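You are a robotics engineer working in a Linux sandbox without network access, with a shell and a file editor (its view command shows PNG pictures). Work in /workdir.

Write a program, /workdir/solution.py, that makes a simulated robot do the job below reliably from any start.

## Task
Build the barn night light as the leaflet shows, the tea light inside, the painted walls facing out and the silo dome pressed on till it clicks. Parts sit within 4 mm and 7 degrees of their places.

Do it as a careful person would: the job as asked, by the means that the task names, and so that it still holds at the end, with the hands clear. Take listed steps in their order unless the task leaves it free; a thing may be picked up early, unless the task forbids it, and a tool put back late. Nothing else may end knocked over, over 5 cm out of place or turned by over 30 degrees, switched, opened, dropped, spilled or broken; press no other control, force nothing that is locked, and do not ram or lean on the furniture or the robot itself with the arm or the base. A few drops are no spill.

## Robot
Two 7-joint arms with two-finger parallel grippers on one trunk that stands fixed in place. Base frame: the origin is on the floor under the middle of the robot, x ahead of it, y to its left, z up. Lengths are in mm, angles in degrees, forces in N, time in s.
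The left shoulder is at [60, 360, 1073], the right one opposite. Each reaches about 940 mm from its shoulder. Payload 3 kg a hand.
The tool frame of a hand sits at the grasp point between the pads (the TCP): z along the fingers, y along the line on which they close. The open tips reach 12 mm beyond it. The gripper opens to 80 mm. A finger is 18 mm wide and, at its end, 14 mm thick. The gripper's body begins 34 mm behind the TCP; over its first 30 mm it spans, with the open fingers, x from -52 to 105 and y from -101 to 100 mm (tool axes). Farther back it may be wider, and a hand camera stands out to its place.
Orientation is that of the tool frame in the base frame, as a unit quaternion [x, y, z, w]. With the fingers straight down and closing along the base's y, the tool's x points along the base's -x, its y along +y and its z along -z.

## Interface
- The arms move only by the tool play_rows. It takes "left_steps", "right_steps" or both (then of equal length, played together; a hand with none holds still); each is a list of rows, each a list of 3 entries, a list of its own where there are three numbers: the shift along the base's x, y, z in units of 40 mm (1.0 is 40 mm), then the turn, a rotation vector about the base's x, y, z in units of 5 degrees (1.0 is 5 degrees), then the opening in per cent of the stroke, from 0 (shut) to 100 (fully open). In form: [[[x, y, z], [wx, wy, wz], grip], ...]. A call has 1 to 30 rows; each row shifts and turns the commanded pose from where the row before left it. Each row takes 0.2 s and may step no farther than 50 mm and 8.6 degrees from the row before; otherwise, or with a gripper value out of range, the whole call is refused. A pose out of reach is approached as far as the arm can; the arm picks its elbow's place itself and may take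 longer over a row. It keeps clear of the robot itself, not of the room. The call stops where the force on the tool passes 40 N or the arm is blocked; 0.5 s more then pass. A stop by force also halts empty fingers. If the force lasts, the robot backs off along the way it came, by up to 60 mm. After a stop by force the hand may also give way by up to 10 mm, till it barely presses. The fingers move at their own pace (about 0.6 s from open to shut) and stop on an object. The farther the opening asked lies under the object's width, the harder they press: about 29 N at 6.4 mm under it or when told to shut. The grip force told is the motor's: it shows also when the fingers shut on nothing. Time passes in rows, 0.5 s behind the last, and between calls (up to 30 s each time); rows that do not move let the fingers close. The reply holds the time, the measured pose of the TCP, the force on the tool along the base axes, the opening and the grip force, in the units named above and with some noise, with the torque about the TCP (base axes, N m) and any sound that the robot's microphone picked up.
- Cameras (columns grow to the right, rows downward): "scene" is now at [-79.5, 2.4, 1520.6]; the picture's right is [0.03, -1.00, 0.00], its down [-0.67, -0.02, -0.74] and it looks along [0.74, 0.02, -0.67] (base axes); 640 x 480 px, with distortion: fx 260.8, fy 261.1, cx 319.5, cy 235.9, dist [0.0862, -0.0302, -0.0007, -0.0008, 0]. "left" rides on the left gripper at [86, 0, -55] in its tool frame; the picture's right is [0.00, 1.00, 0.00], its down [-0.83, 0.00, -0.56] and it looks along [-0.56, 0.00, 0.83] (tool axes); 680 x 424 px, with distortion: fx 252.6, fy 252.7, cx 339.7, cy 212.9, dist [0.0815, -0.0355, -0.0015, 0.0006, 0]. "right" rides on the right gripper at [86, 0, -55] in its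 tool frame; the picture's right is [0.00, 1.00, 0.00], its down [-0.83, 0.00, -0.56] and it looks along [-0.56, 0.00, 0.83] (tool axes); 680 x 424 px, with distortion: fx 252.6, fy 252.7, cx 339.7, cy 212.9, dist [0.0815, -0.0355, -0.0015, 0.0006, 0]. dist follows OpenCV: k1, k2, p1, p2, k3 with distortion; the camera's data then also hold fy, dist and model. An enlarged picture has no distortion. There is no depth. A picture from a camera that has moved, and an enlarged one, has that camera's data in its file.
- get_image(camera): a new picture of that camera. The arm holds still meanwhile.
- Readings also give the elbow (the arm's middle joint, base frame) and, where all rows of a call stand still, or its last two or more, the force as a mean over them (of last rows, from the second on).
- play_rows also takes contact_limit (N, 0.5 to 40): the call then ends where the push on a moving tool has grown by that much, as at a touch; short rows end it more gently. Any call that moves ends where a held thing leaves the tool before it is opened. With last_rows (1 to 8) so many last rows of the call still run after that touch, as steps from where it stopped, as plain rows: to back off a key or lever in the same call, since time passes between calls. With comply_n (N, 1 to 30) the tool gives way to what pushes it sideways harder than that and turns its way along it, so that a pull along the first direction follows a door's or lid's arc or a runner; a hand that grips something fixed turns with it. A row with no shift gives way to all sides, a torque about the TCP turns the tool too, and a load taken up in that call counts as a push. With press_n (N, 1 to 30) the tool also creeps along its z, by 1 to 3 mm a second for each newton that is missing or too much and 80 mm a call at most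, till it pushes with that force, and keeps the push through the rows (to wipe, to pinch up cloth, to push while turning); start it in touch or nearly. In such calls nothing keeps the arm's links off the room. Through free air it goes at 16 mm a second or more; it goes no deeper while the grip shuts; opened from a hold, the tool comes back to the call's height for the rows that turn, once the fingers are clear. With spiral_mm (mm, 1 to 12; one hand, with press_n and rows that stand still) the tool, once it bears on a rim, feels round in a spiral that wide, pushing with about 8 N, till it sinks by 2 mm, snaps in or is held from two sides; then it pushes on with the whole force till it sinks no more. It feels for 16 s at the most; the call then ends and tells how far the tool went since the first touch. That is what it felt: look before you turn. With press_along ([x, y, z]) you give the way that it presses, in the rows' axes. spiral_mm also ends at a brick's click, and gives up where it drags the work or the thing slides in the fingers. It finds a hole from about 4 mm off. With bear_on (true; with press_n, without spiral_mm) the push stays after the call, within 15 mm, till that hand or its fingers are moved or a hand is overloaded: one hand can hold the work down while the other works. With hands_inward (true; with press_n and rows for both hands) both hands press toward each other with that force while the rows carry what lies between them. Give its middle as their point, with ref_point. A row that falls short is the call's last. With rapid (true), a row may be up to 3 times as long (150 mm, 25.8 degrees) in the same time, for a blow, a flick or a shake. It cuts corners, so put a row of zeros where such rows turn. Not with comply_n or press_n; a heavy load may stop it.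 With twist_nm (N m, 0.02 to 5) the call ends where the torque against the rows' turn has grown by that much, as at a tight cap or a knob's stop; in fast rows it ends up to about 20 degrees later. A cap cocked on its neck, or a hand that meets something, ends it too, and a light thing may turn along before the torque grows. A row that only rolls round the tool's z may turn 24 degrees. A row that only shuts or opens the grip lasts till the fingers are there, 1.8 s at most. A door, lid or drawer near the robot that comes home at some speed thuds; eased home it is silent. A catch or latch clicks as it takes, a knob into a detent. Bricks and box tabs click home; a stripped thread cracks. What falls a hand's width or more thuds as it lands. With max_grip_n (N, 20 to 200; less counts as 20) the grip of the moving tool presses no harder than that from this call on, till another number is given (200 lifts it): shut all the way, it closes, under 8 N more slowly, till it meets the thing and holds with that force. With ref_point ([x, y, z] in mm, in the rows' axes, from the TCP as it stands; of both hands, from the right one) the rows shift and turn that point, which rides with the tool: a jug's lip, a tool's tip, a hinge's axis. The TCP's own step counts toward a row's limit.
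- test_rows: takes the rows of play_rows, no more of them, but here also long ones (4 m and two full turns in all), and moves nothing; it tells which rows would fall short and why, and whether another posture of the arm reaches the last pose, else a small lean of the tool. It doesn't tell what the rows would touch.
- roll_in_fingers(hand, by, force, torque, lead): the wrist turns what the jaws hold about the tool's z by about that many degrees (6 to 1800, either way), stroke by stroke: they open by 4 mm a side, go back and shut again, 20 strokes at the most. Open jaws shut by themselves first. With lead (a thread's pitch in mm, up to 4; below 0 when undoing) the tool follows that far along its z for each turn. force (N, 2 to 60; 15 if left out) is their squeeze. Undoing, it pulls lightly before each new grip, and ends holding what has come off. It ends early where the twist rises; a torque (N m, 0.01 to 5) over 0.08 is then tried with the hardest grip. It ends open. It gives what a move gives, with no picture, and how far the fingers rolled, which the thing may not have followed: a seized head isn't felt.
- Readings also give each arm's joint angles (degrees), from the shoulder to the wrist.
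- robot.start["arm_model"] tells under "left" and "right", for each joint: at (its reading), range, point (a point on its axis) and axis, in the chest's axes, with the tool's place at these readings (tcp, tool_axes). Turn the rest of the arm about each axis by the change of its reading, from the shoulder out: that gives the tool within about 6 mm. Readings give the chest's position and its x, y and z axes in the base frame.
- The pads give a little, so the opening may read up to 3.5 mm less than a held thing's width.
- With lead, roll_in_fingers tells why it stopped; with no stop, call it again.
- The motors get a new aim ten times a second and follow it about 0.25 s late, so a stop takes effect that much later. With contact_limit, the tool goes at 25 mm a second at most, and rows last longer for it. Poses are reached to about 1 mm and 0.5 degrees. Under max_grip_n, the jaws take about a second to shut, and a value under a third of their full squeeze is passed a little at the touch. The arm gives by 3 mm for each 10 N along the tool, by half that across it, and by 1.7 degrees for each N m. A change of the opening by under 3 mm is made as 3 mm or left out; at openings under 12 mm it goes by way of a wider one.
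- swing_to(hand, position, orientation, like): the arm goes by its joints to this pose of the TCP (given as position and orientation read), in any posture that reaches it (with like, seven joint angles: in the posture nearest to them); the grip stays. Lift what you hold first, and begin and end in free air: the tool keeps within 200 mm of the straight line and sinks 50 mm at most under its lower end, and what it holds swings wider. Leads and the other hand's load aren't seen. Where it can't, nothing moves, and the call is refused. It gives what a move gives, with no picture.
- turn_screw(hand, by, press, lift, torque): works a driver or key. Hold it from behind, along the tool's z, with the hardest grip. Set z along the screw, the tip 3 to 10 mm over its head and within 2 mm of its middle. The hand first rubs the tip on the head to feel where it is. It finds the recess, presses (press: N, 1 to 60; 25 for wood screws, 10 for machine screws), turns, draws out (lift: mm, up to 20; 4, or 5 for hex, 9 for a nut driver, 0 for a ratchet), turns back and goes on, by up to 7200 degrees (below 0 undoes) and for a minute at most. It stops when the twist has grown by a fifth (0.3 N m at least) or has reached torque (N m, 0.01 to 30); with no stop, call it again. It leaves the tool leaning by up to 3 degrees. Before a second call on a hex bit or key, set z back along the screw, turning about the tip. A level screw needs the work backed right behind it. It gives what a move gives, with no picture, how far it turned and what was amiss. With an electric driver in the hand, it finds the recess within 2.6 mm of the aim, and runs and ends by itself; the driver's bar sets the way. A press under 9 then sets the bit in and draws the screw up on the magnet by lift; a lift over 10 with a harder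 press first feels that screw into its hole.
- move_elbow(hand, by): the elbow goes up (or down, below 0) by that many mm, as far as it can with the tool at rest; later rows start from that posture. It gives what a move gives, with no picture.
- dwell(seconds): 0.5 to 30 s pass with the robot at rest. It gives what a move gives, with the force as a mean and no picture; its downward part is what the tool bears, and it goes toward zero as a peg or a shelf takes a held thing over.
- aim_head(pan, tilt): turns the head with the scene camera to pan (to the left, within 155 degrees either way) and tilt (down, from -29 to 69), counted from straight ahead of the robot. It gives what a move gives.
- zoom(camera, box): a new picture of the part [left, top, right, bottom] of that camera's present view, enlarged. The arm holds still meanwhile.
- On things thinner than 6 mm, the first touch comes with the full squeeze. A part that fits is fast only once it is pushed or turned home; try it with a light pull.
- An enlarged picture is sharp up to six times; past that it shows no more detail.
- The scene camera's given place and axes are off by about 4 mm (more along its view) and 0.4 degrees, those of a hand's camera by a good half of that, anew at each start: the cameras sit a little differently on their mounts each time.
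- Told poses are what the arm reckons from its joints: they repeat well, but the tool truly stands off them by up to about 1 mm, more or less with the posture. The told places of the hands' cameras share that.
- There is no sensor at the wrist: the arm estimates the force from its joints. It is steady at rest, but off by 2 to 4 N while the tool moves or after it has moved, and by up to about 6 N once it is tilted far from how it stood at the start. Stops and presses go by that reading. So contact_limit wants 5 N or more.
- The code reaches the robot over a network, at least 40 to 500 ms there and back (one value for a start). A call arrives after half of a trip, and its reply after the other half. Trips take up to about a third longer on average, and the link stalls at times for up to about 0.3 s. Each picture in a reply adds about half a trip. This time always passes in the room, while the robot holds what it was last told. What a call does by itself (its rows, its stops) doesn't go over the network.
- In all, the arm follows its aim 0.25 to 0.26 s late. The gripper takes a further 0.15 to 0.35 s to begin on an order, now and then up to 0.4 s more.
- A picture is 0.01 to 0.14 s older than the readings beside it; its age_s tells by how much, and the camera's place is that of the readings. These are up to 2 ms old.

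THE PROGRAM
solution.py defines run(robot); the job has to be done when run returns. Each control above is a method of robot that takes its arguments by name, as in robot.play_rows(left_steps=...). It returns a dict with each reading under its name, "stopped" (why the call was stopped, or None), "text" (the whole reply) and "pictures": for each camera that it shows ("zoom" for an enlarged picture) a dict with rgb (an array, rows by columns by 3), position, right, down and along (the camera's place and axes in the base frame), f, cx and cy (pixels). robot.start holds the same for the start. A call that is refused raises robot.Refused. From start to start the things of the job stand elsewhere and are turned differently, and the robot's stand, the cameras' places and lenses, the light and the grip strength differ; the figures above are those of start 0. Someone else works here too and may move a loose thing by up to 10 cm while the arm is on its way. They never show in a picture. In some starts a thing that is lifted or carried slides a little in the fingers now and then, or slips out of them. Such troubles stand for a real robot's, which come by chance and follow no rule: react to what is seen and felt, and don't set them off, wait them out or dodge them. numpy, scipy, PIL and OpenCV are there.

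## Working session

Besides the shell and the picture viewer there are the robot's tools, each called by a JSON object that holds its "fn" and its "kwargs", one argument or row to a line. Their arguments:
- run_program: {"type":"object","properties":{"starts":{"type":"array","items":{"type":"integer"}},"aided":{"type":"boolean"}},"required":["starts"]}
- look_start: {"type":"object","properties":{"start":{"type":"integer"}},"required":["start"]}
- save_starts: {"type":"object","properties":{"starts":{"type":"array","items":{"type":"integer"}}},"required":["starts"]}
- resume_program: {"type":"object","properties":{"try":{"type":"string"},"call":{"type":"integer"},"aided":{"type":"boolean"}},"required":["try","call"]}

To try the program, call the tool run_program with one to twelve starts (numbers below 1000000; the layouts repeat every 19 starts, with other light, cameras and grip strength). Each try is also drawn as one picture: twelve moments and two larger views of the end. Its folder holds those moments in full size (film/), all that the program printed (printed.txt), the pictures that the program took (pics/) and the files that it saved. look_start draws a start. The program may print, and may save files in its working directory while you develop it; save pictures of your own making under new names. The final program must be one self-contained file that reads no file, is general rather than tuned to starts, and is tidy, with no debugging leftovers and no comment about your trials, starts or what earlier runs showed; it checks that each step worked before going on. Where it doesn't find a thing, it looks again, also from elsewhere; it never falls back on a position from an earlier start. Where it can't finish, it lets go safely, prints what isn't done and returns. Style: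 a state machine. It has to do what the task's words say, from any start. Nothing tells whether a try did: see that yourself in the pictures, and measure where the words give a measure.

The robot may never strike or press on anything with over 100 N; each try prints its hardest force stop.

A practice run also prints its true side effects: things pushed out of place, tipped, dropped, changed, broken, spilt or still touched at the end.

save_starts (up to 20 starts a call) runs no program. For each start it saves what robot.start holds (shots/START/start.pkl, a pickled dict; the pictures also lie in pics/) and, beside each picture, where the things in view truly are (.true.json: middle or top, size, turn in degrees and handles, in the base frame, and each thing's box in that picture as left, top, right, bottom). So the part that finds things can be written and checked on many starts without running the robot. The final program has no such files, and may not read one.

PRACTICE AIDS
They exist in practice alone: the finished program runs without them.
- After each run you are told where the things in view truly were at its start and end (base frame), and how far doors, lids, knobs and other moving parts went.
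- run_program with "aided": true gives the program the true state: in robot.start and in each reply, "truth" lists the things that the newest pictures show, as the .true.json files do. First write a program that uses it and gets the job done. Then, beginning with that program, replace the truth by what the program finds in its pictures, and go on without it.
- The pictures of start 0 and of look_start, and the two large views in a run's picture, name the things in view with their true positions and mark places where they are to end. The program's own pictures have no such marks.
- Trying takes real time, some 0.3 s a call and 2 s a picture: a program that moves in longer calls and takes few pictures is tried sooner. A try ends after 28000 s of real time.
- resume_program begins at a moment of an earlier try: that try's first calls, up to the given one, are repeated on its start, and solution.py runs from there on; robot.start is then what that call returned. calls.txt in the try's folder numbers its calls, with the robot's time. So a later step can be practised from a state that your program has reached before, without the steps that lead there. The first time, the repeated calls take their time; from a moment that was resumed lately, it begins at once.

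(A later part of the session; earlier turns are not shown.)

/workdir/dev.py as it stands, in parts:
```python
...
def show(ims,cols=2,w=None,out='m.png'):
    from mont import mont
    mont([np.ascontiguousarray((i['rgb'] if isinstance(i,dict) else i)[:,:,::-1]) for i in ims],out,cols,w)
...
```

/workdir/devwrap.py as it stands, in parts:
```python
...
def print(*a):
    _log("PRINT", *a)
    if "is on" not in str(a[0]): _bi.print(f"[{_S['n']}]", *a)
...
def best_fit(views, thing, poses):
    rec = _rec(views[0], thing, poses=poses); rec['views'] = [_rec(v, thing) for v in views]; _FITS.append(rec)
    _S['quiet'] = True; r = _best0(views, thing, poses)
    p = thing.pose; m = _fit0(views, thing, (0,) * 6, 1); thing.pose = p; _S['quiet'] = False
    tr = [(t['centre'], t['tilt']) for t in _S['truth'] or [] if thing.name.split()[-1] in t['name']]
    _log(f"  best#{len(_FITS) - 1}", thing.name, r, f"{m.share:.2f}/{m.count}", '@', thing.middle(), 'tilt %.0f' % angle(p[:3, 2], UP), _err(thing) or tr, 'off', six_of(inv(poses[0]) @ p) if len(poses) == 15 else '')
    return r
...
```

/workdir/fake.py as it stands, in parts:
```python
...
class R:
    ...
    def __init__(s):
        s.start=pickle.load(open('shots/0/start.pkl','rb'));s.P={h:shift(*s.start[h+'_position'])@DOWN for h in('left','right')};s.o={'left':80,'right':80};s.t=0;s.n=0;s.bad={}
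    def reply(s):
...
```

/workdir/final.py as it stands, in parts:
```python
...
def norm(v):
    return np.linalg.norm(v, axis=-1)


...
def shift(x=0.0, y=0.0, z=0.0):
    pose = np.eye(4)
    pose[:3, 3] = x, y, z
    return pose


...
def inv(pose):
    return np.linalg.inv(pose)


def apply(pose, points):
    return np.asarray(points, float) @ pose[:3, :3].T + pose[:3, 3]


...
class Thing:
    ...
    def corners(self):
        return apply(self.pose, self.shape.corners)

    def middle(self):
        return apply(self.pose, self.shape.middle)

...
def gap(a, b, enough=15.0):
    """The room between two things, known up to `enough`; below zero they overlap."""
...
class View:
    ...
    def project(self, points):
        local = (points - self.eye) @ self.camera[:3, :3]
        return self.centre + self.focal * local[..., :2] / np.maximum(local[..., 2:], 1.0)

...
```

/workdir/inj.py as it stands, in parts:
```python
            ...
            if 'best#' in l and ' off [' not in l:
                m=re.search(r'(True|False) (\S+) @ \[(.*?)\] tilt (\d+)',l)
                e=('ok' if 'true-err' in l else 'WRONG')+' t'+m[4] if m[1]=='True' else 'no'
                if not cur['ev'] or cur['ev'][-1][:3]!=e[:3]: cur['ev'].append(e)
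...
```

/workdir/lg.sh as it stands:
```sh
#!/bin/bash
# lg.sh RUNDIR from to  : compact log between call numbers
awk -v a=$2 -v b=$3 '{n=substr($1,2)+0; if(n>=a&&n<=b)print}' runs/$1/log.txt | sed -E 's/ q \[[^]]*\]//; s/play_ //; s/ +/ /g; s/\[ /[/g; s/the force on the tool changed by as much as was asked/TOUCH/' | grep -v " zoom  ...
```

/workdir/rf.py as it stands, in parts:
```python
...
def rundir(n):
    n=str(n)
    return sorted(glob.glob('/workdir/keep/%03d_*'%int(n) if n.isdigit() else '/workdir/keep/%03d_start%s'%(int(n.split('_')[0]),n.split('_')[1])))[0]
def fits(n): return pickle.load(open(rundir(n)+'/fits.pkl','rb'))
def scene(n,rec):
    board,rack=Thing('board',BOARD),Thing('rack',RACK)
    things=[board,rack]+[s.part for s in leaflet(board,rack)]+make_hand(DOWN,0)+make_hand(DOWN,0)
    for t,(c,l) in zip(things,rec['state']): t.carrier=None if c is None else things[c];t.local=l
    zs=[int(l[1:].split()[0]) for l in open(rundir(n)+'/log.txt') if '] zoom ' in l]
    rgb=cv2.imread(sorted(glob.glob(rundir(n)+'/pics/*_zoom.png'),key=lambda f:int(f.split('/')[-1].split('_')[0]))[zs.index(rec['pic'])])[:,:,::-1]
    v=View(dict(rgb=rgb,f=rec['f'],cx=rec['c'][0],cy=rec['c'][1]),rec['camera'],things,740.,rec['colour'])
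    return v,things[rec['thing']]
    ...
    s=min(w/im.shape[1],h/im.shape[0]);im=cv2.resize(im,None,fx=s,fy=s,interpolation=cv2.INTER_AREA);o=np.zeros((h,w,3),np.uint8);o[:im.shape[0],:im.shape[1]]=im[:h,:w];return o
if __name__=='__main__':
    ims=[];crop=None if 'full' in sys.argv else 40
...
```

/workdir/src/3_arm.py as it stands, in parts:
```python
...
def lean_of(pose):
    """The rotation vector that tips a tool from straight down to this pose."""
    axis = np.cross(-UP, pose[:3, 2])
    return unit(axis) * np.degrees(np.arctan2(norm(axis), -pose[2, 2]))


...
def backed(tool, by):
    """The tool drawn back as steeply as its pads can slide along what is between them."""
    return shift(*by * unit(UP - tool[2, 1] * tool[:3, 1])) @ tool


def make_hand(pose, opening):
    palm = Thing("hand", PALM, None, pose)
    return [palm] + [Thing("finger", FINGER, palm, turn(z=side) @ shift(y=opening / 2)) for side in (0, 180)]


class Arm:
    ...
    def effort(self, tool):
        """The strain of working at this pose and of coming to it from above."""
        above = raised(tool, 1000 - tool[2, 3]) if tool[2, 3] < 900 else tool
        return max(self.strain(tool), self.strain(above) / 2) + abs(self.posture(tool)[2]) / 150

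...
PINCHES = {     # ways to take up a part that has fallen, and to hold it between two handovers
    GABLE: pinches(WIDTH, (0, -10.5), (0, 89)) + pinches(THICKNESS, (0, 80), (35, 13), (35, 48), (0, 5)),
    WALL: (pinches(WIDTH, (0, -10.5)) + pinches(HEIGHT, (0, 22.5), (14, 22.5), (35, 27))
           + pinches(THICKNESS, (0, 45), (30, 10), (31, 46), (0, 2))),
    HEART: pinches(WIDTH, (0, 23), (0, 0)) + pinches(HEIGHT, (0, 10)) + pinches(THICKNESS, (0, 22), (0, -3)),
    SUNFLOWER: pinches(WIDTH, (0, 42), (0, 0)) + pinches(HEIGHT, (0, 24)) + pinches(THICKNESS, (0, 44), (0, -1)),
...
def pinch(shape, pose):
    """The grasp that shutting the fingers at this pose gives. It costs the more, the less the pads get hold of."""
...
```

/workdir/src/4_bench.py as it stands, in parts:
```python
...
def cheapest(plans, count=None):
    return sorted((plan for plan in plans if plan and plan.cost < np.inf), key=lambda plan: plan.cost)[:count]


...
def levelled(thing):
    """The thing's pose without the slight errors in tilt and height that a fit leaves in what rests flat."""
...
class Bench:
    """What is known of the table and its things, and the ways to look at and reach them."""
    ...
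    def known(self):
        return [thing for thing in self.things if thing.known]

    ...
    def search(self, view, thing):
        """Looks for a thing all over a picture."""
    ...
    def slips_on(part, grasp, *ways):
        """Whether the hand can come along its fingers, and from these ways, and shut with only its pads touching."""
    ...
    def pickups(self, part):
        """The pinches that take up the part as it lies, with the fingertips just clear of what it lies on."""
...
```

```bash
cd /workdir && cat > cs.py <<'EOF'
# cases from injection runs: case('23_2',686) -> first successful (or k-th) best# after that call
import rf,re,time
from rf import *
cv2.setNumThreads(1)
_F={}
class RB:
    start=pickle.load(open('shots/0/start.pkl','rb'))
def bests(n,call):
    return [(int(re.search(r'best#(\d+)',l)[1]),l) for l in open(rundir(n)+'/log.txt') if 'best#' in l and int(l[1:].split()[0])>=call]
def load(n,k):
    if n not in _F: _F[n]=fits(n)
    rec=_F[n][k];b=Bench(RB());b.front_edge=[0,545];V=[]
    for r in rec['views']:
        v,_=scene(n,r);hands=v.things[-6:];v.things=b.things+hands;V.append(v)
    for t,(c,l) in zip(b.things,rec['state']): t.carrier=None if c is None else V[0].things[c];t.local=l
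    part=b.things[rec['thing']];step=[x for x in b.steps if x.part is part][0]
    for a in b.arms: a.palm.pose=a.rest
    return b,V,part,step,rec
def case(n,call,k=None):
    B=bests(n,call);i=([i for i,l in B if 'True' in l and 'true-err' in l][0] if k is None else B[k][0])
    b,V,part,step,rec=load(n,i);part.astray=True
    ok=best_fit(V,part,rec['poses']);part.local=levelled(part) if ok else None
    return b,V,part,step,rec
def crop(v,c,mm=200,px=330):
    c=np.array(c,float);p=v.project(c);k=px/(mm*v.focal/norm(c-v.eye))
    return cv2.warpAffine(v.rgb.astype(np.uint8),np.array([[k,0,px/2-k*p[0]],[0,k,px/2-k*p[1]]]),(px,px))
if __name__=='__main__':
    ims=[]
    for a in sys.argv[1:]:
        n,c,*xyz=a.split(':');B=bests(n,int(c));i=B[0][0] if xyz else [i for i,l in B if 'true-err' in l][0]
        b,V,part,step,rec=load(n,i)
        c=eval(xyz[0]) if xyz else [float(x) for x in re.search(r'@ \[(.*?)\]',dict(B)[i])[1].split()]
        V.sort(key=lambda v:norm((v.project(np.array(c))-v.size/2)/v.size))
        for v in V[:2]:
            im=crop(v,c);cv2.putText(im,a[:12]+' '+part.name,(2,14),0,.5,(0,255,0),1,cv2.LINE_AA);ims.append(im)
    show(ims,6 if len(ims)>8 else 4)
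EOF
export OMP_NUM_THREADS=1; python cs.py 23_2:686 23_3:396 23_12:289 23_5:269 23_6:252 23_7:166 23_8:100 23_11:180 23_13:766 23_11:822 23_2:336:684,44,798 23_6:912:621,331,781
```

```text
(no output)
```

View /workdir/m.png

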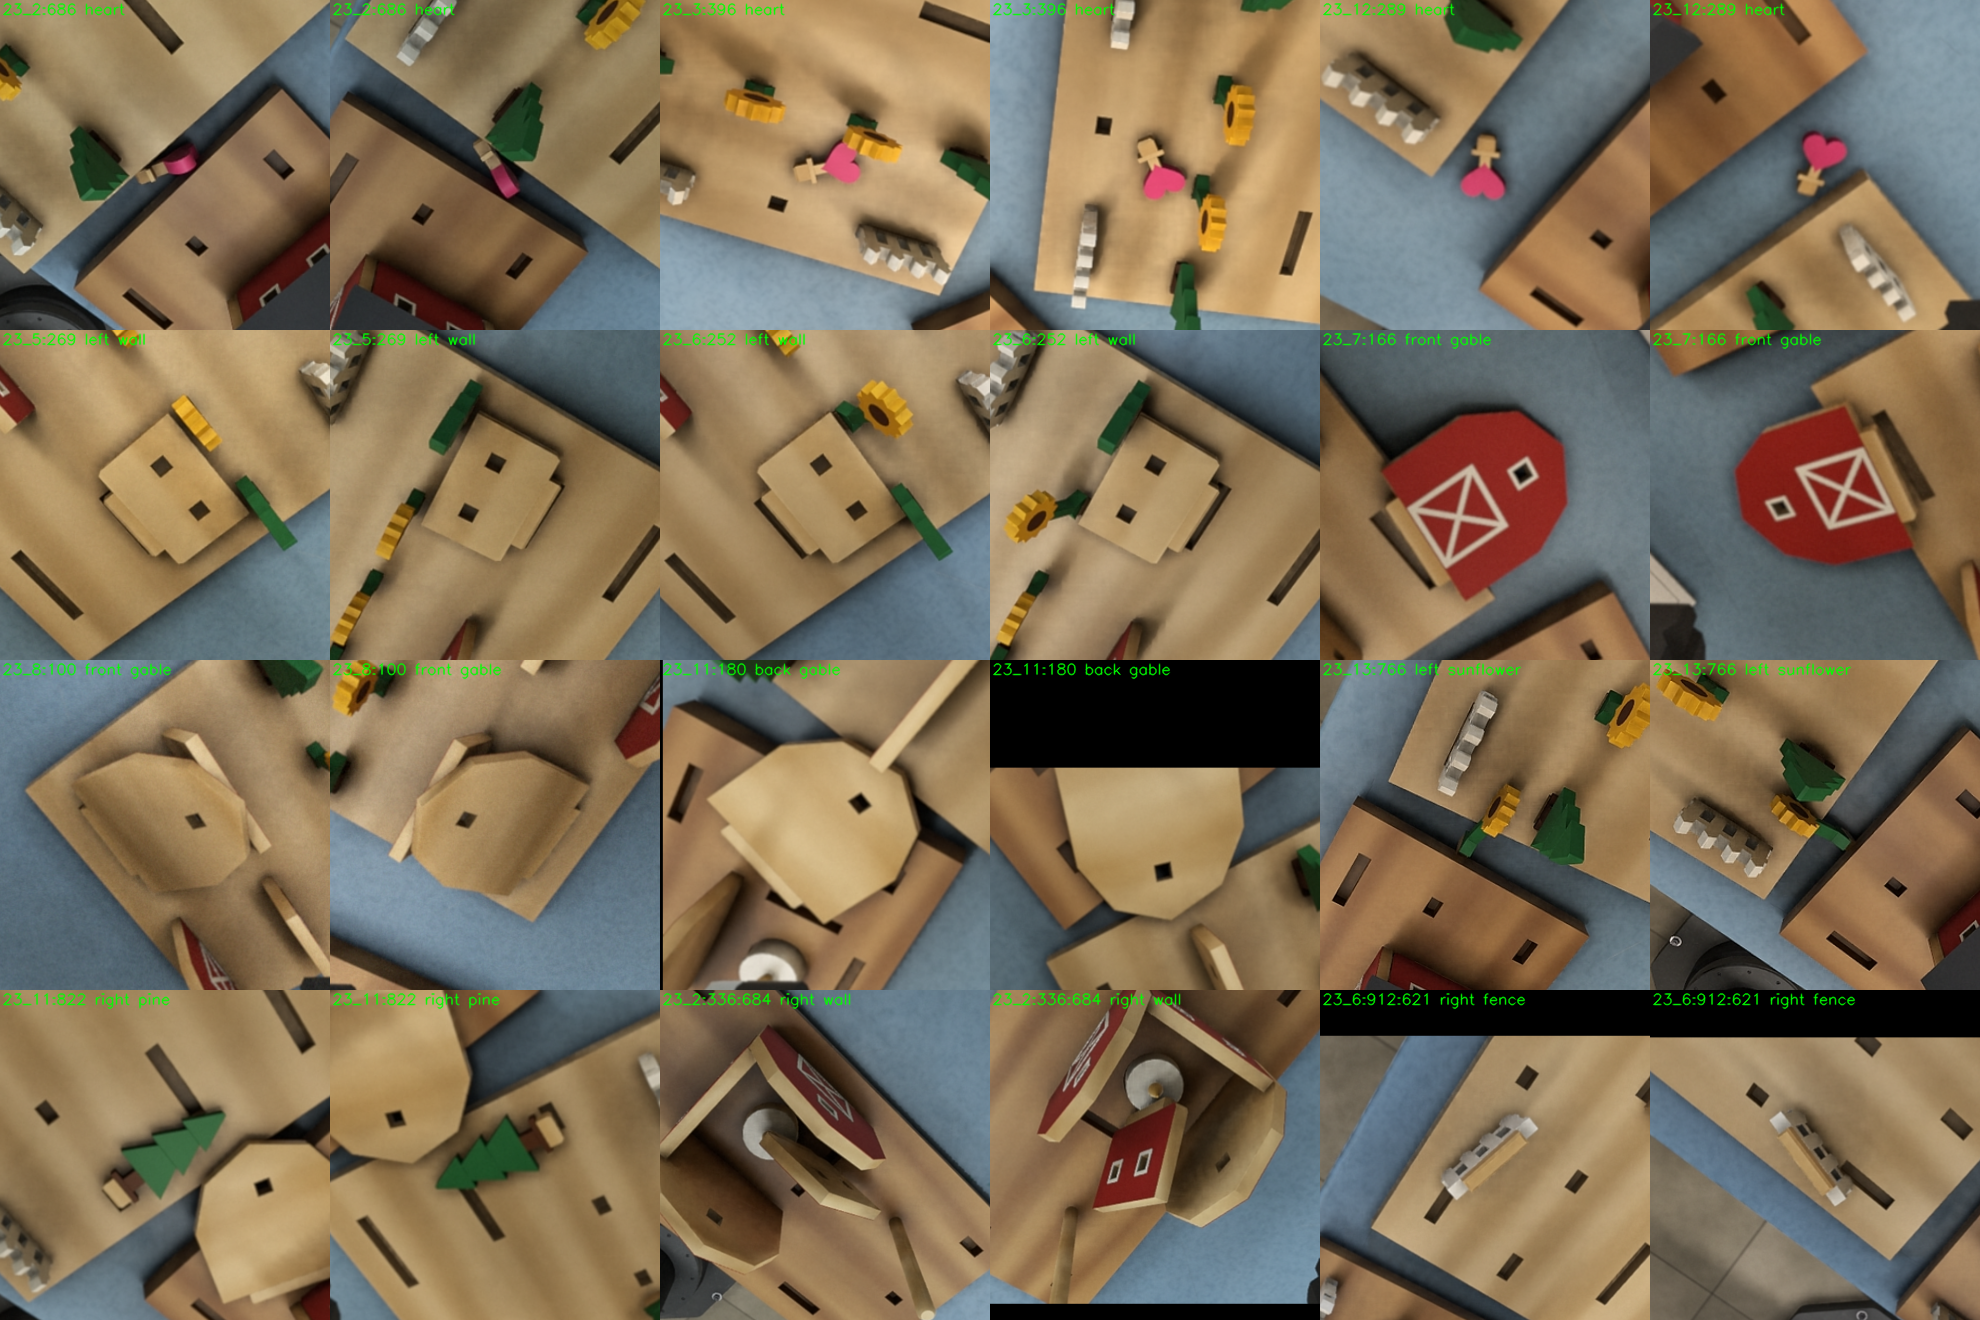

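```bash
cd /workdir && for d in keep/01[89]* keep/021* keep/023*; do grep -h "SLIP" $d/log.txt | awk -v d=$(basename $d) '{print d, $0}' | sed -E 's/ +/ /g; s/\[ /[/g' ; done | awk '{k=$1 $5 $6; if(k!=p)print; p=k}' | grep -v "^023" | cut -c1-150; for s in 0:594 2:119 6:36 6:513 13:349 13:688; do n=${s#*:}; echo $s; ./lg.sh 023_start${s%:*} $((n-2)) $n 130 | grep -v "==\|odd\|PRINT"; done
```

```text
018_start10 [158 338] SLIP back gable tool-frame [-0.31 -0.69 11.43] at [838.0, 339.0, 805.0] tilt 0 yaw -98.0
018_start2 [34 72] SLIP tea light tool-frame [1.83 0.17 14.39] at [607.0, -44.0, 757.0] tilt 0 yaw -65.0
018_start7 [140 333] SLIP back gable tool-frame [0.57 0.44 13.14] at [702.0, 41.0, 807.0] tilt 0 yaw 81.0
019_start10 [191 409] SLIP left wall tool-frame [59.97 -26.95 142.18] at [753.0, 222.0, 780.0] tilt 0 yaw -97.0
019_start13 [148 293] SLIP left wall tool-frame [-0.07 -0.18 140.73] at [733.0, 447.0, 781.0] tilt 2 yaw -85.0
019_start13 [212 423] SLIP roof tool-frame [1.15 -0.15 5.69] at [838.0, -240.0, 921.0] tilt 0 yaw -107.0
019_start14 [71 136] SLIP front gable tool-frame [125.64 0.87 123.03] at [821.0, 514.0, 802.0] tilt 0 yaw -82.0
019_start2 [95 185] SLIP cupola tool-frame [-2.52 0.52 7.44] at [633.0, 152.0, 760.0] tilt 0 yaw -119.0
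019_start2 [400 792] SLIP left sunflower tool-frame [1.51 -0.41 6.54] at [665.0, 381.0, 790.0] tilt 0 yaw -97.0
019_start7 [37 87] SLIP tea light tool-frame [2.17 1.35 -0.81] at [838.0, -23.0, 908.0] tilt 1 yaw -103.0
021_start17 [40 96] SLIP tea light tool-frame [3.62 0.65 20.1 ] at [838.0, 125.0, 776.0] tilt 1 yaw 40.0
021_start18 [36 75] SLIP tea light tool-frame [29.2 -2.52 117.38] at [608.0, 28.0, 757.0] tilt 0 yaw -95.0
0:594
[592 1629] r 4 [-0.1 0.1 -4. ] 9.0 -> [660.2, -290.1, 769.2] F [1.9, -2.3, 2.3] o 58.9 
[593 1631] r 2 [0 0 0] -> [660.2, -290.1, 769.2] F [1.6, -1.4, 1.0] o 44.5 
[594 1633] r 6 [-0.1 0.1 13.8] -> [660.1, -290.2, 783.4] F [1.3, -1.1, -1.7] o 13.7 stopped in row 6 (right hand): the held thing 
2:119
[117 250] l 7 [0.1 0.2 126.9] -> [776.7, 268.5, 982.8] F [1.2, -1.0, -1.7] o 8.1 
[118 252] move_ l 0 -> [776.7, 268.6, 982.9] F [0.4, 0.1, -0.2] o 8.1 left hand out of reach, approached as far as the arm can: ro
[119 253] l 12 [-35.6 -268.4 0.1] -> [771.2, 222.3, 982.4] F [1.8, 0.7, 0.1] o 0.0 heard: thud | stopped in row 3 (left hand): the
[119 253] SLIP front gable tool-frame [173.9 -4.02 141.37] at [808.0, 393.0, 802.0] tilt 0 yaw -97.0
6:36
[34 72] l 2 [0 0 0] -> [643.6, -111.9, 759.7] F [-1.2, 0.6, 0.4] o 34.2 
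[35 73] l 6 [-0.2 -0.1 14.1] -> [643.7, -111.3, 774.2] F [-0.6, 0.5, -0.3] o 34.2 
[36 75] l 8 [0.1 0.5 136. ] -> [643.1, -111.1, 855.9] F [-1.5, 1.2, 0.3] o 0.0 stopped in row 5 (left hand): the held thing left t
[36 75] SLIP tea light tool-frame [21.08 0.04 94.38] at [645.0, -111.0, 757.0] tilt 0 yaw -100.0
6:513
[511 1163] r 2 [0 0 0] -> [721.6, -236.2, 769.5] F [-1.4, 0.8, 2.2] o 45.2 
[512 1165] r 6 [0. 0.4 14. ] -> [721.5, -236.1, 783.5] F [0.6, -0.3, 1.0] o 45.2 
[513 1167] r 6 [-0.1 0. 65.9] -> [721.5, -236.7, 848.1] F [-0.7, 0.5, -0.1] o 35.3 stopped in row 6 (right hand): the held thing l
13:349
[347 898] l 4 [0. 0.1 -4. ] 9.0 -> [744.7, 320.0, 816.1] F [-0.3, 1.1, 0.4] o 18.4 
[348 899] l 2 [0 0 0] -> [744.7, 319.9, 816.1] F [-0.2, 1.0, 0.6] o 7.4 
[349 901] l 6 [0.2 -0.2 13.8] -> [744.8, 320.2, 829.3] F [1.5, 0.6, 0.1] o 0.0 stopped in row 5 (left hand): the held thing left t
[349 901] SLIP right wall tool-frame [0.46 0.45 12.64] at [745.0, 321.0, 781.0] tilt 3 yaw -86.0
13:688
[686 1614] r 4 [0.1 0.1 -4.1] 9.0 -> [727.8, -255.2, 769.2] F [0.5, 2.9, 1.0] o 59.1 
[687 1616] r 2 [0 0 0] -> [728.3, -254.6, 769.4] F [0.4, 2.5, -0.1] o 45.1 
[688 1618] r 6 [0. 0.1 14. ] -> [728.5, -254.5, 783.6] F [-0.9, 2.2, -2.3] o 35.0 stopped in row 6 (right hand): the held thing le
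```

```bash
cd /workdir && ./lg.sh 023_start9 184 290 170 | grep -E "best|fit|PRINT|==|plan" | grep -v "ring\|dome\|roof\|cupola" | cut -c1-160
```

```text
[184 427] PRINT Trouble: INJECT left wall
[184 427] == recover left wall
[186 431] == survey left wall
[191 440] fit#144 board 0.89/661/0.87 [0.15 0.44 0. 0. 0. 0.44] @ [648.03 49.25 762. ] -95.0 true-err [-0.97 0.25 0. ] -0.0 tilt 0
[191 440] fit#145 rack 0.90/611/0.86 [1.13 1.5 0. 0. 0. 0.66] @ [722.87 347.89 758. ] -101.4 
[191 440] == seek left wall
[198 456] fit#152 board 0.63/1458/0.60 [0.42 -0.59 0. 0. 0. -0.09] @ [647.4 48.88 762. ] -95.1 true-err [-1.6 -0.12 0. ] -0.1 tilt 0
[198 456] fit#153 rack 0.85/1242/0.83 [1.79 0.24 0. 0. 0. -0.44] @ [722.76 346.09 758. ] -101.8 
[198 456] fit#154 right wall 0.84/912/0.82 [0. 0.08 0. -0.2 -0. 0. ] @ [743.95 276.26 758. ] -101.8 true-err [-1.02 -0.75 0.5 ] -0.8 tilt 0
[198 456] fit#155 heart 0.90/184/0.84 [0. -0.04 0. -0.93 -0. 0. ] @ [624.85 366.63 758. ] -101.8 true-err [-0.99 -0.41 0.1 ] 0.2 tilt 0
[198 456] fit#156 left sunflower 0.73/249/0.69 [0. -0.07 0. 0.2 0. 0. ] @ [695. 384.61 758. ] -101.8 true-err [-0.08 -0.37 0.25] 4.2 tilt 0
[198 456] fit#157 right sunflower 0.85/222/0.83 [0. -0.03 0. -0.16 -0. 0. ] @ [681.91 321.96 758. ] -101.8 true-err [-1.03 -0.05 0.25] -0.8 tilt 0
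[198 456] fit#158 right pine 0.87/279/0.84 [0. 0.11 0. -0.32 -0. 0. ] @ [668.09 255.38 758. ] -101.8 true-err [-0.73 0.35 -0. ] 0.2 tilt 0
[198 456] fit#159 left pine 0.90/125/0.87 [-0. 0.06 0. -0.72 -0. 0. ] @ [709.09 451.14 758. ] -101.8 true-err [0.49 0.05 -0. ] 0.2 tilt 0
[198 456] fit#160 left fence 0.44/515/0.38 [0. -0.49 0. -1.42 -0. 0. ] @ [607.58 286.47 758. ] -101.8 true-err [-1.09 0.39 -0. ] 0.2 tilt 0
[198 456] fit#161 right fence 0.45/266/0.42 [0. 0.06 0. -0.61 -0. 0. ] @ [641.78 446.86 758. ] -101.8 true-err [-0.08 -0.17 -0. ] 0.2 tilt 0
[198 456] best#162 left wall True 0.67/1076 @ [708.4 181.68 788.52] tilt 1 true-err [-1.6 0.68 -4.48] -0.4 tilt 180 off 
[205 484] fit#163 board 0.72/1757/0.68 [-0.02 -0.05 0. 0. 0. -0.26] @ [647.36 48.91 762. ] -95.4 true-err [-1.64 -0.09 0. ] -0.4 tilt 0
[205 484] fit#164 rack 0.83/1182/0.80 [-0.04 0.33 0. 0. 0. 0.03] @ [723.09 346.07 758. ] -101.8 
[205 484] fit#165 right wall 0.84/732/0.82 [-0. 0.09 0. 0.02 0. -0. ] @ [744.41 276.22 758. ] -101.8 true-err [-0.57 -0.78 0.5 ] -0.8 tilt 0
[205 484] fit#166 heart 0.81/108/0.63 [0. 0.03 0. 0.5 0. -0. ] @ [625.19 366.55 758. ] -101.8 true-err [-0.73 -0.47 0.1 ] 0.2 tilt 0
[205 484] fit#167 left sunflower 0.86/97/0.81 [0. 0.05 0. -0.01 0. 0. ] @ [695.36 384.56 758. ] -101.8 true-err [0.28 -0.42 0.25] 4.2 tilt 0
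[205 484] fit#168 right sunflower 0.87/266/0.81 [-0. 0.2 0. 0.14 0. 0. ] @ [682.45 321.88 758. ] -101.8 true-err [-0.55 -0.12 0.25] -0.8 tilt 0
[205 484] fit#169 right pine 0.95/331/0.94 [-0. 0.19 -0. 0.18 -0. 0. ] @ [668.65 255.29 758. ] -101.8 true-err [-0.28 0.28 -0. ] 0.2 tilt 0
[205 484] fit#170 left pine 0.00/0/0.00 [-0. 0. -0. 0. -0. 0.] @ [709.37 451.1 758. ] -101.8 true-err [0.78 0.02 -0. ] 0.2 tilt 0
[205 484] fit#171 left fence 0.48/451/0.40 [0. -0.31 0. -1.17 -0. 0. ] @ [608.11 286.35 758. ] -101.8 true-err [-0.61 0.29 -0. ] 0.2 tilt 0
[205 484] fit#172 right fence 0.00/0/0.00 [0. 0. 0. 0. 0. -0.] @ [642. 446.81 758. ] -101.8 true-err [0. -0.19 0. ] 0.2 tilt 0
[205 484] best#173 left wall True 0.71/1170 @ [709.25 180.94 785.22] tilt 1 true-err [-0.75 -0.06 -7.78] -0.3 tilt 180 off 
[205 484] == choose left wall
[205 484] == pick left wall
[205 484] plan left [0. -0. 52. 0. -0. 180.] 0 0
[209 506] fit#174 left wall 0.72/208/0.54 [-0.6 -2.36 0. 0. 0. 0.81] @ [708.7 178.58 762.72] -100.5 true-err [-1.35 -2.41 -7.78] 0.5 tilt 180
[211 508] fit#175 left wall 0.61/270/0.30 [1.14 2.57 0. -0. -0. -1.06] @ [709.84 181.14 762.72] -101.6 true-err [-0.21 0.15 -7.78] -0.6 tilt 180
[211 508] PRINT Trouble: the left wall has moved
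[211 508] == recover left wall
[211 508] == survey left wall
[216 518] fit#176 board 0.89/661/0.87 [0.67 0.33 0. 0. 0. 0.35] @ [648.03 49.25 762. ] -95.0 true-err [-0.97 0.25 0. ] -0.0 tilt 0
[216 518] fit#177 rack 0.90/612/0.86 [-0.32 1.86 0. 0. 0. 0.39] @ [722.76 347.93 758. ] -101.4 
[216 518] == seek left wall
[223 535] fit#184 board 0.66/1763/0.58 [0.63 -0.69 0. 0. 0. -0.31] @ [647.28 48.68 762. ] -95.4 true-err [-1.72 -0.32 0. ] -0.4 tilt 0
[223 535] fit#185 rack 0.83/1207/0.78 [1.99 0.52 0. 0. 0. -0.38] @ [722.88 345.87 758. ] -101.8 
[223 535] fit#186 right wall 0.82/732/0.78 [0. 0.09 0. -0.01 0. -0. ] @ [744.31 276.01 758. ] -101.8 true-err [-0.67 -0.99 0.5 ] -0.8 tilt 0
[223 535] fit#187 heart 0.70/111/0.49 [0. 0.04 0. -0.13 -0. -0. ] @ [625.02 366.32 758. ] -101.8 true-err [-0.88 -0.7 0.1 ] 0.2 tilt 0
[223 535] fit#188 left sunflower 0.85/89/0.81 [-0. -0.01 0. -0.22 0. -0. ] @ [695.14 384.36 758. ] -101.8 true-err [0.15 -0.64 0.25] 4.2 tilt 0
[223 535] fit#189 right sunflower 0.86/223/0.79 [-0. 0.05 0. 0.02 0. -0. ] @ [682.3 321.66 758. ] -101.8 true-err [-0.7 -0.34 0.25] -0.8 tilt 0
[223 535] fit#190 right pine 0.93/341/0.90 [0. 0.07 0. 0.02 -0. 0. ] @ [668.53 255.07 758. ] -101.8 true-err [-0.41 0.06 -0. ] 0.2 tilt 0
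[223 535] fit#191 left pine 0.00/0/0.00 [-0. 0. 0. 0. 0. -0.] @ [709.13 450.9 758. ] -101.8 true-err [0.54 -0.18 -0. ] 0.2 tilt 0
[223 535] fit#192 left fence 0.44/447/0.38 [0. -0.24 0. -1.21 0. 0. ] @ [607.99 286.11 758. ] -101.8 true-err [-0.72 0.05 -0. ] 0.2 tilt 0
[223 535] fit#193 right fence 0.00/0/0.00 [0. 0. 0. 0. 0. 0.] @ [641.77 446.59 758. ] -101.8 true-err [-0.23 -0.41 0. ] 0.2 tilt 0
[223 535] best#194 left wall True 0.70/1159 @ [708.6 180.84 787.65] tilt 1 true-err [-1.4 -0.16 -5.35] -0.4 tilt 180 off 
[223 535] == choose left wall
[223 535] == pick left wall
[223 535] plan left [0. -0. 52. 0. -0. 180.] 0 0
[228 561] fit#195 left wall 0.71/209/0.27 [-0.1 -3.91 0. -0. 0. 0.81] @ [708.55 176.92 767. ] -100.6 true-err [-1.5 -4.07 -3.5 ] 0.4 tilt 180
[230 564] fit#196 left wall 0.61/271/0.30 [1.49 2.99 -0. 0. 0. -1.33] @ [710.04 179.91 767. ] -101.9 true-err [-0.01 -1.08 -3.5 ] -0.9 tilt 180
[230 564] PRINT Trouble: the left wall has moved
[230 564] == recover left wall
[230 564] == survey left wall
[235 574] fit#197 board 0.89/662/0.87 [0.75 0.56 0. 0. 0. 0.31] @ [648.03 49.24 762. ] -95.0 true-err [-0.97 0.24 0. ] -0.0 tilt 0
[235 574] fit#198 rack 0.90/611/0.86 [-0.13 2.08 0. 0. 0. 0.38] @ [722.75 347.96 758. ] -101.4 
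[235 574] == seek left wall
[242 590] fit#205 board 0.71/1535/0.68 [0.35 -0.59 0. 0. 0. -0.34] @ [647.41 48.94 762. ] -95.4 true-err [-1.59 -0.06 0. ] -0.4 tilt 0
[242 590] fit#206 rack 0.85/1174/0.80 [1.8 0.65 0. 0. 0. -0.4 ] @ [723.03 346.06 758. ] -101.8 
[242 590] fit#207 right wall 0.85/727/0.83 [0. 0.09 0. 0.06 -0. -0. ] @ [744.52 276.18 758. ] -101.8 true-err [-0.47 -0.82 0.5 ] -0.8 tilt 0
[242 590] fit#208 heart 0.73/100/0.47 [-0. 0.02 -0. 0.22 0. -0. ] @ [625.2 366.53 758. ] -101.8 true-err [-0.75 -0.48 0.1 ] 0.2 tilt 0
[242 590] fit#209 left sunflower 0.85/80/0.79 [-0. -0. 0. 0.22 0. 0. ] @ [695.29 384.56 758. ] -101.8 true-err [0.21 -0.43 0.25] 4.2 tilt 0
[242 590] fit#210 right sunflower 0.87/230/0.83 [-0. -0.03 0. -0.05 0. 0. ] @ [682.41 321.87 758. ] -101.8 true-err [-0.57 -0.14 0.25] -0.8 tilt 0
[242 590] fit#211 right pine 0.95/344/0.91 [-0. 0.07 0. -0.04 0. 0. ] @ [668.72 255.26 758. ] -101.8 true-err [-0.19 0.24 -0. ] 0.2 tilt 0
[242 590] fit#212 left pine 0.00/0/0.00 [-0. 0. 0. 0. 0. 0.] @ [709.31 451.09 758. ] -101.8 true-err [0.72 0.01 -0. ] 0.2 tilt 0
[242 590] fit#213 left fence 0.45/459/0.39 [-0. -0.26 0. -1.01 -0. 0. ] @ [608.1 286.33 758. ] -101.8 true-err [-0.66 0.28 -0. ] 0.2 tilt 0
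[242 590] fit#214 right fence 0.00/0/0.00 [-0. 0. 0. 0. 0. 0.] @ [641.95 446.8 758. ] -101.8 true-err [-0.05 -0.2 0. ] 0.2 tilt 0
[242 590] best#215 left wall True 0.71/1158 @ [709.23 180.89 785.81] tilt 0 true-err [-0.77 -0.11 -7.19] -0.3 tilt 180 off 
[242 590] == choose left wall
[242 590] == pick left wall
[242 590] plan left [0. -0. 52. 0. -0. 180.] 0 0
[247 612] fit#216 left wall 0.71/207/0.40 [-0.47 -2.2 0. 0. -0. 0.65] @ [708.81 178.68 763.31] -100.6 true-err [-1.24 -2.31 -7.19] 0.4 tilt 180
[249 615] fit#217 left wall 0.58/271/0.30 [1.29 2.28 -0. -0. -0. -1.24] @ [710.1 180.97 763.31] -101.9 true-err [0.05 -0.02 -7.19] -0.9 tilt 180
[249 615] PRINT Trouble: the left wall has moved
[249 615] == recover left wall
[249 615] == survey left wall
[254 625] fit#218 board 0.89/661/0.87 [0.62 0.31 0. 0. 0. 0.35] @ [648.03 49.25 762. ] -95.0 true-err [-0.97 0.25 0. ] -0.0 tilt 0
[254 625] fit#219 rack 0.91/612/0.87 [-0.31 1.9 0. 0. 0. 0.4 ] @ [722.73 347.96 758. ] -101.4 
[254 625] == seek left wall
[261 641] fit#226 board 0.71/1764/0.67 [0.41 -0.79 0. 0. 0. -0.36] @ [647.21 48.91 762. ] -95.4 true-err [-1.79 -0.09 0. ] -0.4 tilt 0
[261 641] fit#227 rack 0.84/1201/0.80 [1.81 0.53 0. 0. 0. -0.42] @ [722.88 346.08 758. ] -101.8 
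[261 641] fit#228 right wall 0.84/728/0.81 [-0. -0.02 0. -0.07 -0. 0. ] @ [744.32 276.19 758. ] -101.8 true-err [-0.65 -0.82 0.5 ] -0.8 tilt 0
[261 641] fit#229 heart 0.77/111/0.64 [0. 0.01 0. -0.06 -0. 0. ] @ [625.07 366.59 758. ] -101.8 true-err [-0.87 -0.43 0.1 ] 0.2 tilt 0
[261 641] fit#230 left sunflower 0.85/86/0.80 [-0. -0.01 0. -0.16 0. -0. ] @ [695.15 384.59 758. ] -101.8 true-err [0.14 -0.41 0.25] 4.2 tilt 0
[261 641] fit#231 right sunflower 0.86/231/0.82 [0. 0.01 0. -0.03 -0. 0. ] @ [682.26 321.9 758. ] -101.8 true-err [-0.71 -0.11 0.25] -0.8 tilt 0
[261 641] fit#232 right pine 0.94/341/0.90 [0. 0.03 0. -0.02 0. -0. ] @ [668.56 255.29 758. ] -101.8 true-err [-0.35 0.27 -0. ] 0.2 tilt 0
[261 641] fit#233 left pine 0.00/0/0.00 [0. -0. 0. -0. -0. -0.] @ [709.21 451.12 758. ] -101.8 true-err [0.62 0.03 -0. ] 0.2 tilt 0
[261 641] fit#234 left fence 0.46/445/0.38 [-0. -0.24 0. -1.19 -0. -0. ] @ [607.95 286.39 758. ] -101.8 true-err [-0.77 0.33 -0. ] 0.2 tilt 0
[261 641] fit#235 right fence 0.00/0/0.00 [0. 0. 0. 0. 0. -0.] @ [641.84 446.85 758. ] -101.8 true-err [-0.16 -0.15 0. ] 0.2 tilt 0
[261 641] best#236 left wall True 0.68/1160 @ [708.72 180.94 787.54] tilt 1 true-err [-1.28 -0.06 -5.46] -0.4 tilt 180 off 
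[261 641] == choose left wall
[261 641] == pick left wall
[261 641] plan left [0. -0. 52. 0. -0. 180.] 0 0
[266 663] fit#237 left wall 0.79/209/0.22 [0.71 -0.9 0. -0. -0. 0.49] @ [709.48 180.03 767. ] -100.9 true-err [-0.57 -0.97 -3.5 ] 0.1 tilt 180
[268 665] fit#238 left wall 0.63/272/0.37 [0.72 -0.02 -0. -0. 0. -1.11] @ [710.21 180. 767. ] -102.0 true-err [0.16 -0.99 -3.5 ] -1.0 tilt 180
[272 674] == carry left wall
[275 682] == insert left wall
[276 682] fit#239 board 0.81/538/0.78 [-0.17 0.44 -0.04 0. 0. -0.14] @ [647.04 49.35 761.96] -95.5 true-err [-1.96 0.35 -0.04] -0.5 tilt 0
[276 682] fit#240 left wall 0.74/229/0.18 [0.23 0.24 0.13 -0.16 -0.14 0.08] @ [677.48 125.84 855.96] 174.8 true-err [-0.61 -0.14 -4.54] -0.2 tilt 180
[276 682] fit#241 left wall 0.81/224/0.25 [0.21 0.36 0.82 -0.23 -0.12 0.14] @ [677.45 125.89 853.95] 174.8 true-err [-0.63 -0.07 -6.55] -0.2 tilt 180
[276 682] fit#242 left wall 0.81/218/0.31 [0.28 0.44 2.64 -0.26 -0.19 0.18] @ [677.59 125.9 852.76] 174.9 true-err [-0.52 -0.04 -7.74] -0.1 tilt 180
[276 682] fit#243 left wall 0.67/206/0.40 [0.18 0.28 1.41 -0.22 -0. 0.03] @ [677.3 125.8 848.53] 174.7 true-err [-0.74 -0.16 -11.97] -0.3 tilt 180
[278 686] fit#244 board 0.83/508/0.79 [0.01 -0.23 0.22 0. 0. -0.01] @ [647.05 49.12 762.22] -95.5 true-err [-1.95 0.12 0.22] -0.5 tilt 0
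[278 686] fit#245 left wall 0.72/224/0.06 [0.04 0.01 -0.06 -0.12 -0.16 0. ] @ [676.36 125.89 828.58] 174.3 true-err [-0.79 -0.04 -3.93] 0.3 tilt 180
[278 686] fit#246 left wall 0.84/218/0.49 [0.08 0.15 -0.33 -0.19 -0.03 0.11] @ [676.28 125.97 825.47] 174.4 true-err [-0.81 0.06 -7.03] 0.4 tilt 180
[278 686] fit#247 left wall 0.78/218/0.43 [0.27 0.2 2.11 -0.19 -0.11 0.14] @ [676.56 125.98 824.91] 174.4 true-err [-0.56 0.08 -7.59] 0.4 tilt 180
[278 686] fit#248 left wall 0.68/207/0.43 [0.06 0.08 1.13 -0.18 -0.06 -0.01] @ [676.29 125.88 820.93] 174.3 true-err [-0.81 -0.03 -11.57] 0.3 tilt 180
[281 703] == release left wall
[283 708] == check left wall
[286 711] fit#249 board 0.81/597/0.78 [0.37 -0.13 0.01 0. 0. 0.07] @ [647.42 48.99 762.01] -95.5 true-err [-1.58 -0.01 0.01] -0.5 tilt 0
[286 711] fit#250 left wall 0.72/359/0.50 [0.16 -0.1 2.1 0.59 1.44 0.03] @ [676.7 125.65 764.11] 174.6 true-err [-1.84 -0.02 -6.4 ] 0.6 tilt 180
[286 711] PRINT The left wall is on.
[286 711] == choose left wall
[286 711] == pick right wall
[286 711] plan left [-0. 0. 58.5 0. -0. 0. ] 0 0
[289 718] fit#251 rack 0.78/352/0.78 [-0.06 0.13 -0.04 0. 0. -0.05] @ [722.82 346.21 757.96] -101.9 
```

```bash
cd /workdir && cat > tp.py <<'EOF'
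# why no pickups
from cs import *
import collections
def why(b,part):
    C=collections.Counter();sets=collections.Counter()
    for pose in PINCHES[part.shape]:
        tool=part.pose@pose;lean=norm(lean_of(tool))
        if lean>62 or abs(tool[2,1])>.6: continue
        fingers=make_hand(tool,pinch(part.shape,pose).width+4)[1:]
        room=min([f.corners()[:,2].min()-740 for f in fingers]+[gap(f,s) for f in fingers for s in(b.board,b.rack)])
        way=(inv(part.pose)@backed(tool,1)-pose)[:3,3]
        for rise in np.unique(np.maximum(1.6-room,(0,4,7.5))):
            g=pinch(part.shape,shift(*rise*way)@pose);tool=part.pose@g.pose;key=str(np.round(apply(pose,(0,0,3.5))[::2]).astype(int))+'w%.0f'%g.width
            if not b.slips_on(part,g,way): C['noslip']+=1;continue
            if min(a.effort(tool) for a in b.arms)==np.inf: C['reach'+key]+=1;continue
            bl=set()
            for o in(g.width,g.opening):
              for h in(0,20,50):
                hand=make_hand(backed(tool,h),o)
                if hand[0].corners()[:,2].min()<744 or min(p.corners()[:,2].min() for p in hand)<741.5: bl.add('table')
                bl|={t.name+('' if p is hand[0] else '*') for p in hand for t in b.known() if (t is not part or p is hand[0]) and gap(p,t,9)<1}
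            sets[key,tuple(sorted(bl))]+=1
    print('  ',dict(C));
    for k in sorted(sets,key=lambda k:len(k[1]))[:4]: print('  ',k,sets[k])
if __name__=='__main__':
  for a in sys.argv[1:]:
    n,c,*k=a.split(':');b,V,part,step,rec=case(n,int(c),*map(int,k));print(a,part.name,part.middle(),len(cheapest(b.pickups(part))));why(b,part)
EOF
export OMP_NUM_THREADS=1; (python tp.py 23_2:686 23_3:396 23_12:289 23_5:269 23_13:766 > /tmp/a.txt &  python tp.py 23_7:166 23_8:122 23_11:180 23_2:267 > /tmp/b.txt; wait; cat /tmp/a.txt /tmp/b.txt) | sed -E 's/ +/ /g'
```

```text
23_2:686 heart [662.51 212.09 749.99] 0
 {'reach[ 0 10]w38': 5, 'reach[ 0 -3]w8': 8, 'reach[ 0 22]w8': 10}
 ('[ 0 10]w38', ('board*', 'left fence', 'rack*', 'right pine', 'right pine*')) 4
 ('[ 0 22]w8', ('board*', 'front gable', 'left wall', 'rack*', 'roof')) 3
 ('[ 0 22]w8', ('back gable', 'board*', 'left wall', 'rack*', 'roof')) 2
 ('[ 0 10]w38', ('board*', 'left fence', 'rack', 'rack*', 'right pine', 'right pine*')) 1
23_3:396 heart [726.78 358.61 762. ] 0
 {'reach[0 0]w16': 12, 'reach[ 0 23]w26': 12, 'reach[ 0 10]w38': 4}
 ('[0 0]w16', ('left sunflower',)) 2
 ('[0 0]w16', ('left pine', 'left sunflower')) 1
 ('[0 0]w16', ('left sunflower', 'right sunflower')) 4
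 ('[ 0 23]w26', ('right sunflower', 'right sunflower*')) 1
23_12:289 heart [665.94 331.47 744. ] 0
 {'noslip': 16, 'reach[0 0]w16': 3, 'reach[ 0 23]w26': 5, 'reach[ 0 10]w38': 8}
 ('[ 0 23]w26', ('rack*',)) 2
 ('[0 0]w16', ('rack*', 'roof')) 1
 ('[ 0 23]w26', ('left fence', 'rack*')) 2
 ('[ 0 23]w26', ('rack*', 'right pine')) 2
23_5:269 left wall [703.38 487.78 763.62] 0
 {'noslip': 23, 'reach[ 0 -10]w48': 3, 'reach[-35 27]w54': 3, 'reach[-14 22]w63': 4, 'reach[ 0 22]w63': 4, 'reach[14 22]w63': 2, 'reach[35 27]w54': 3}
 ('[ 0 -10]w48', ('right wall',)) 4
 ('[-35 27]w54', ('left pine*',)) 3
 ('[ 0 22]w63', ('left sunflower',)) 8
 ('[ 0 22]w63', ('left pine',)) 4
23_13:766 left sunflower [647.17 254.33 763.24] 0
 {'noslip': 32, 'reach[ 0 -1]w8': 2, 'reach[ 0 44]w8': 6}
 ('[ 0 -1]w8', ('board*',)) 4
 ('[ 0 44]w8', ('right pine*',)) 3
 ('[ 0 -1]w8', ('board*', 'roof')) 1
 ('[ 0 44]w8', ('right pine', 'right pine*')) 21
23_7:166 front gable [875.39 211.25 755.31] 0
 {'reach[ 0 -10]w60': 21, 'noslip': 17, 'reach[ 0 89]w68': 10, 'reach[ 0 89]w69': 4, 'reach[ 0 89]w70': 8}
 ('[ 0 -10]w60', ('back gable',)) 11
 ('[ 0 -10]w60', ('back gable', 'right wall')) 1
23_8:122 front gable [785.58 335.89 790.39] 0
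 {'noslip': 36, 'reach[ 0 89]w67': 4, 'reach[ 0 89]w64': 2, 'reach[ 0 89]w68': 2, 'reach[ 0 89]w69': 4, 'reach[ 0 89]w65': 4}
 ('[ 0 89]w69', ('right wall*',)) 6
 ('[ 0 89]w66', ('right wall*',)) 6
23_11:180 back gable [691.7 238.88 770.64] 0
 {'noslip': 23, 'reach[ 0 -10]w60': 1}
 ('[ 0 -10]w60', ('front gable',)) 9
 ('[ 0 89]w67', ('right pine',)) 5
 ('[ 0 89]w69', ('right pine',)) 1
 ('[ 0 89]w66', ('right pine',)) 1
23_2:267 left wall [764.67 367.6 762.1 ] 0
 {'reach[ 0 -10]w48': 9, 'noslip': 13, 'reach[-35 27]w54': 2, 'reach[-14 22]w63': 2, 'reach[ 0 22]w63': 3, 'reach[14 22]w63': 3, 'reach[35 27]w54': 3}
 ('[ 0 -10]w48', ('right wall',)) 10
 ('[-35 27]w54', ('left pine',)) 8
 ('[-35 27]w54', ('left sunflower',)) 5
 ('[-14 22]w63', ('left pine',)) 3
```

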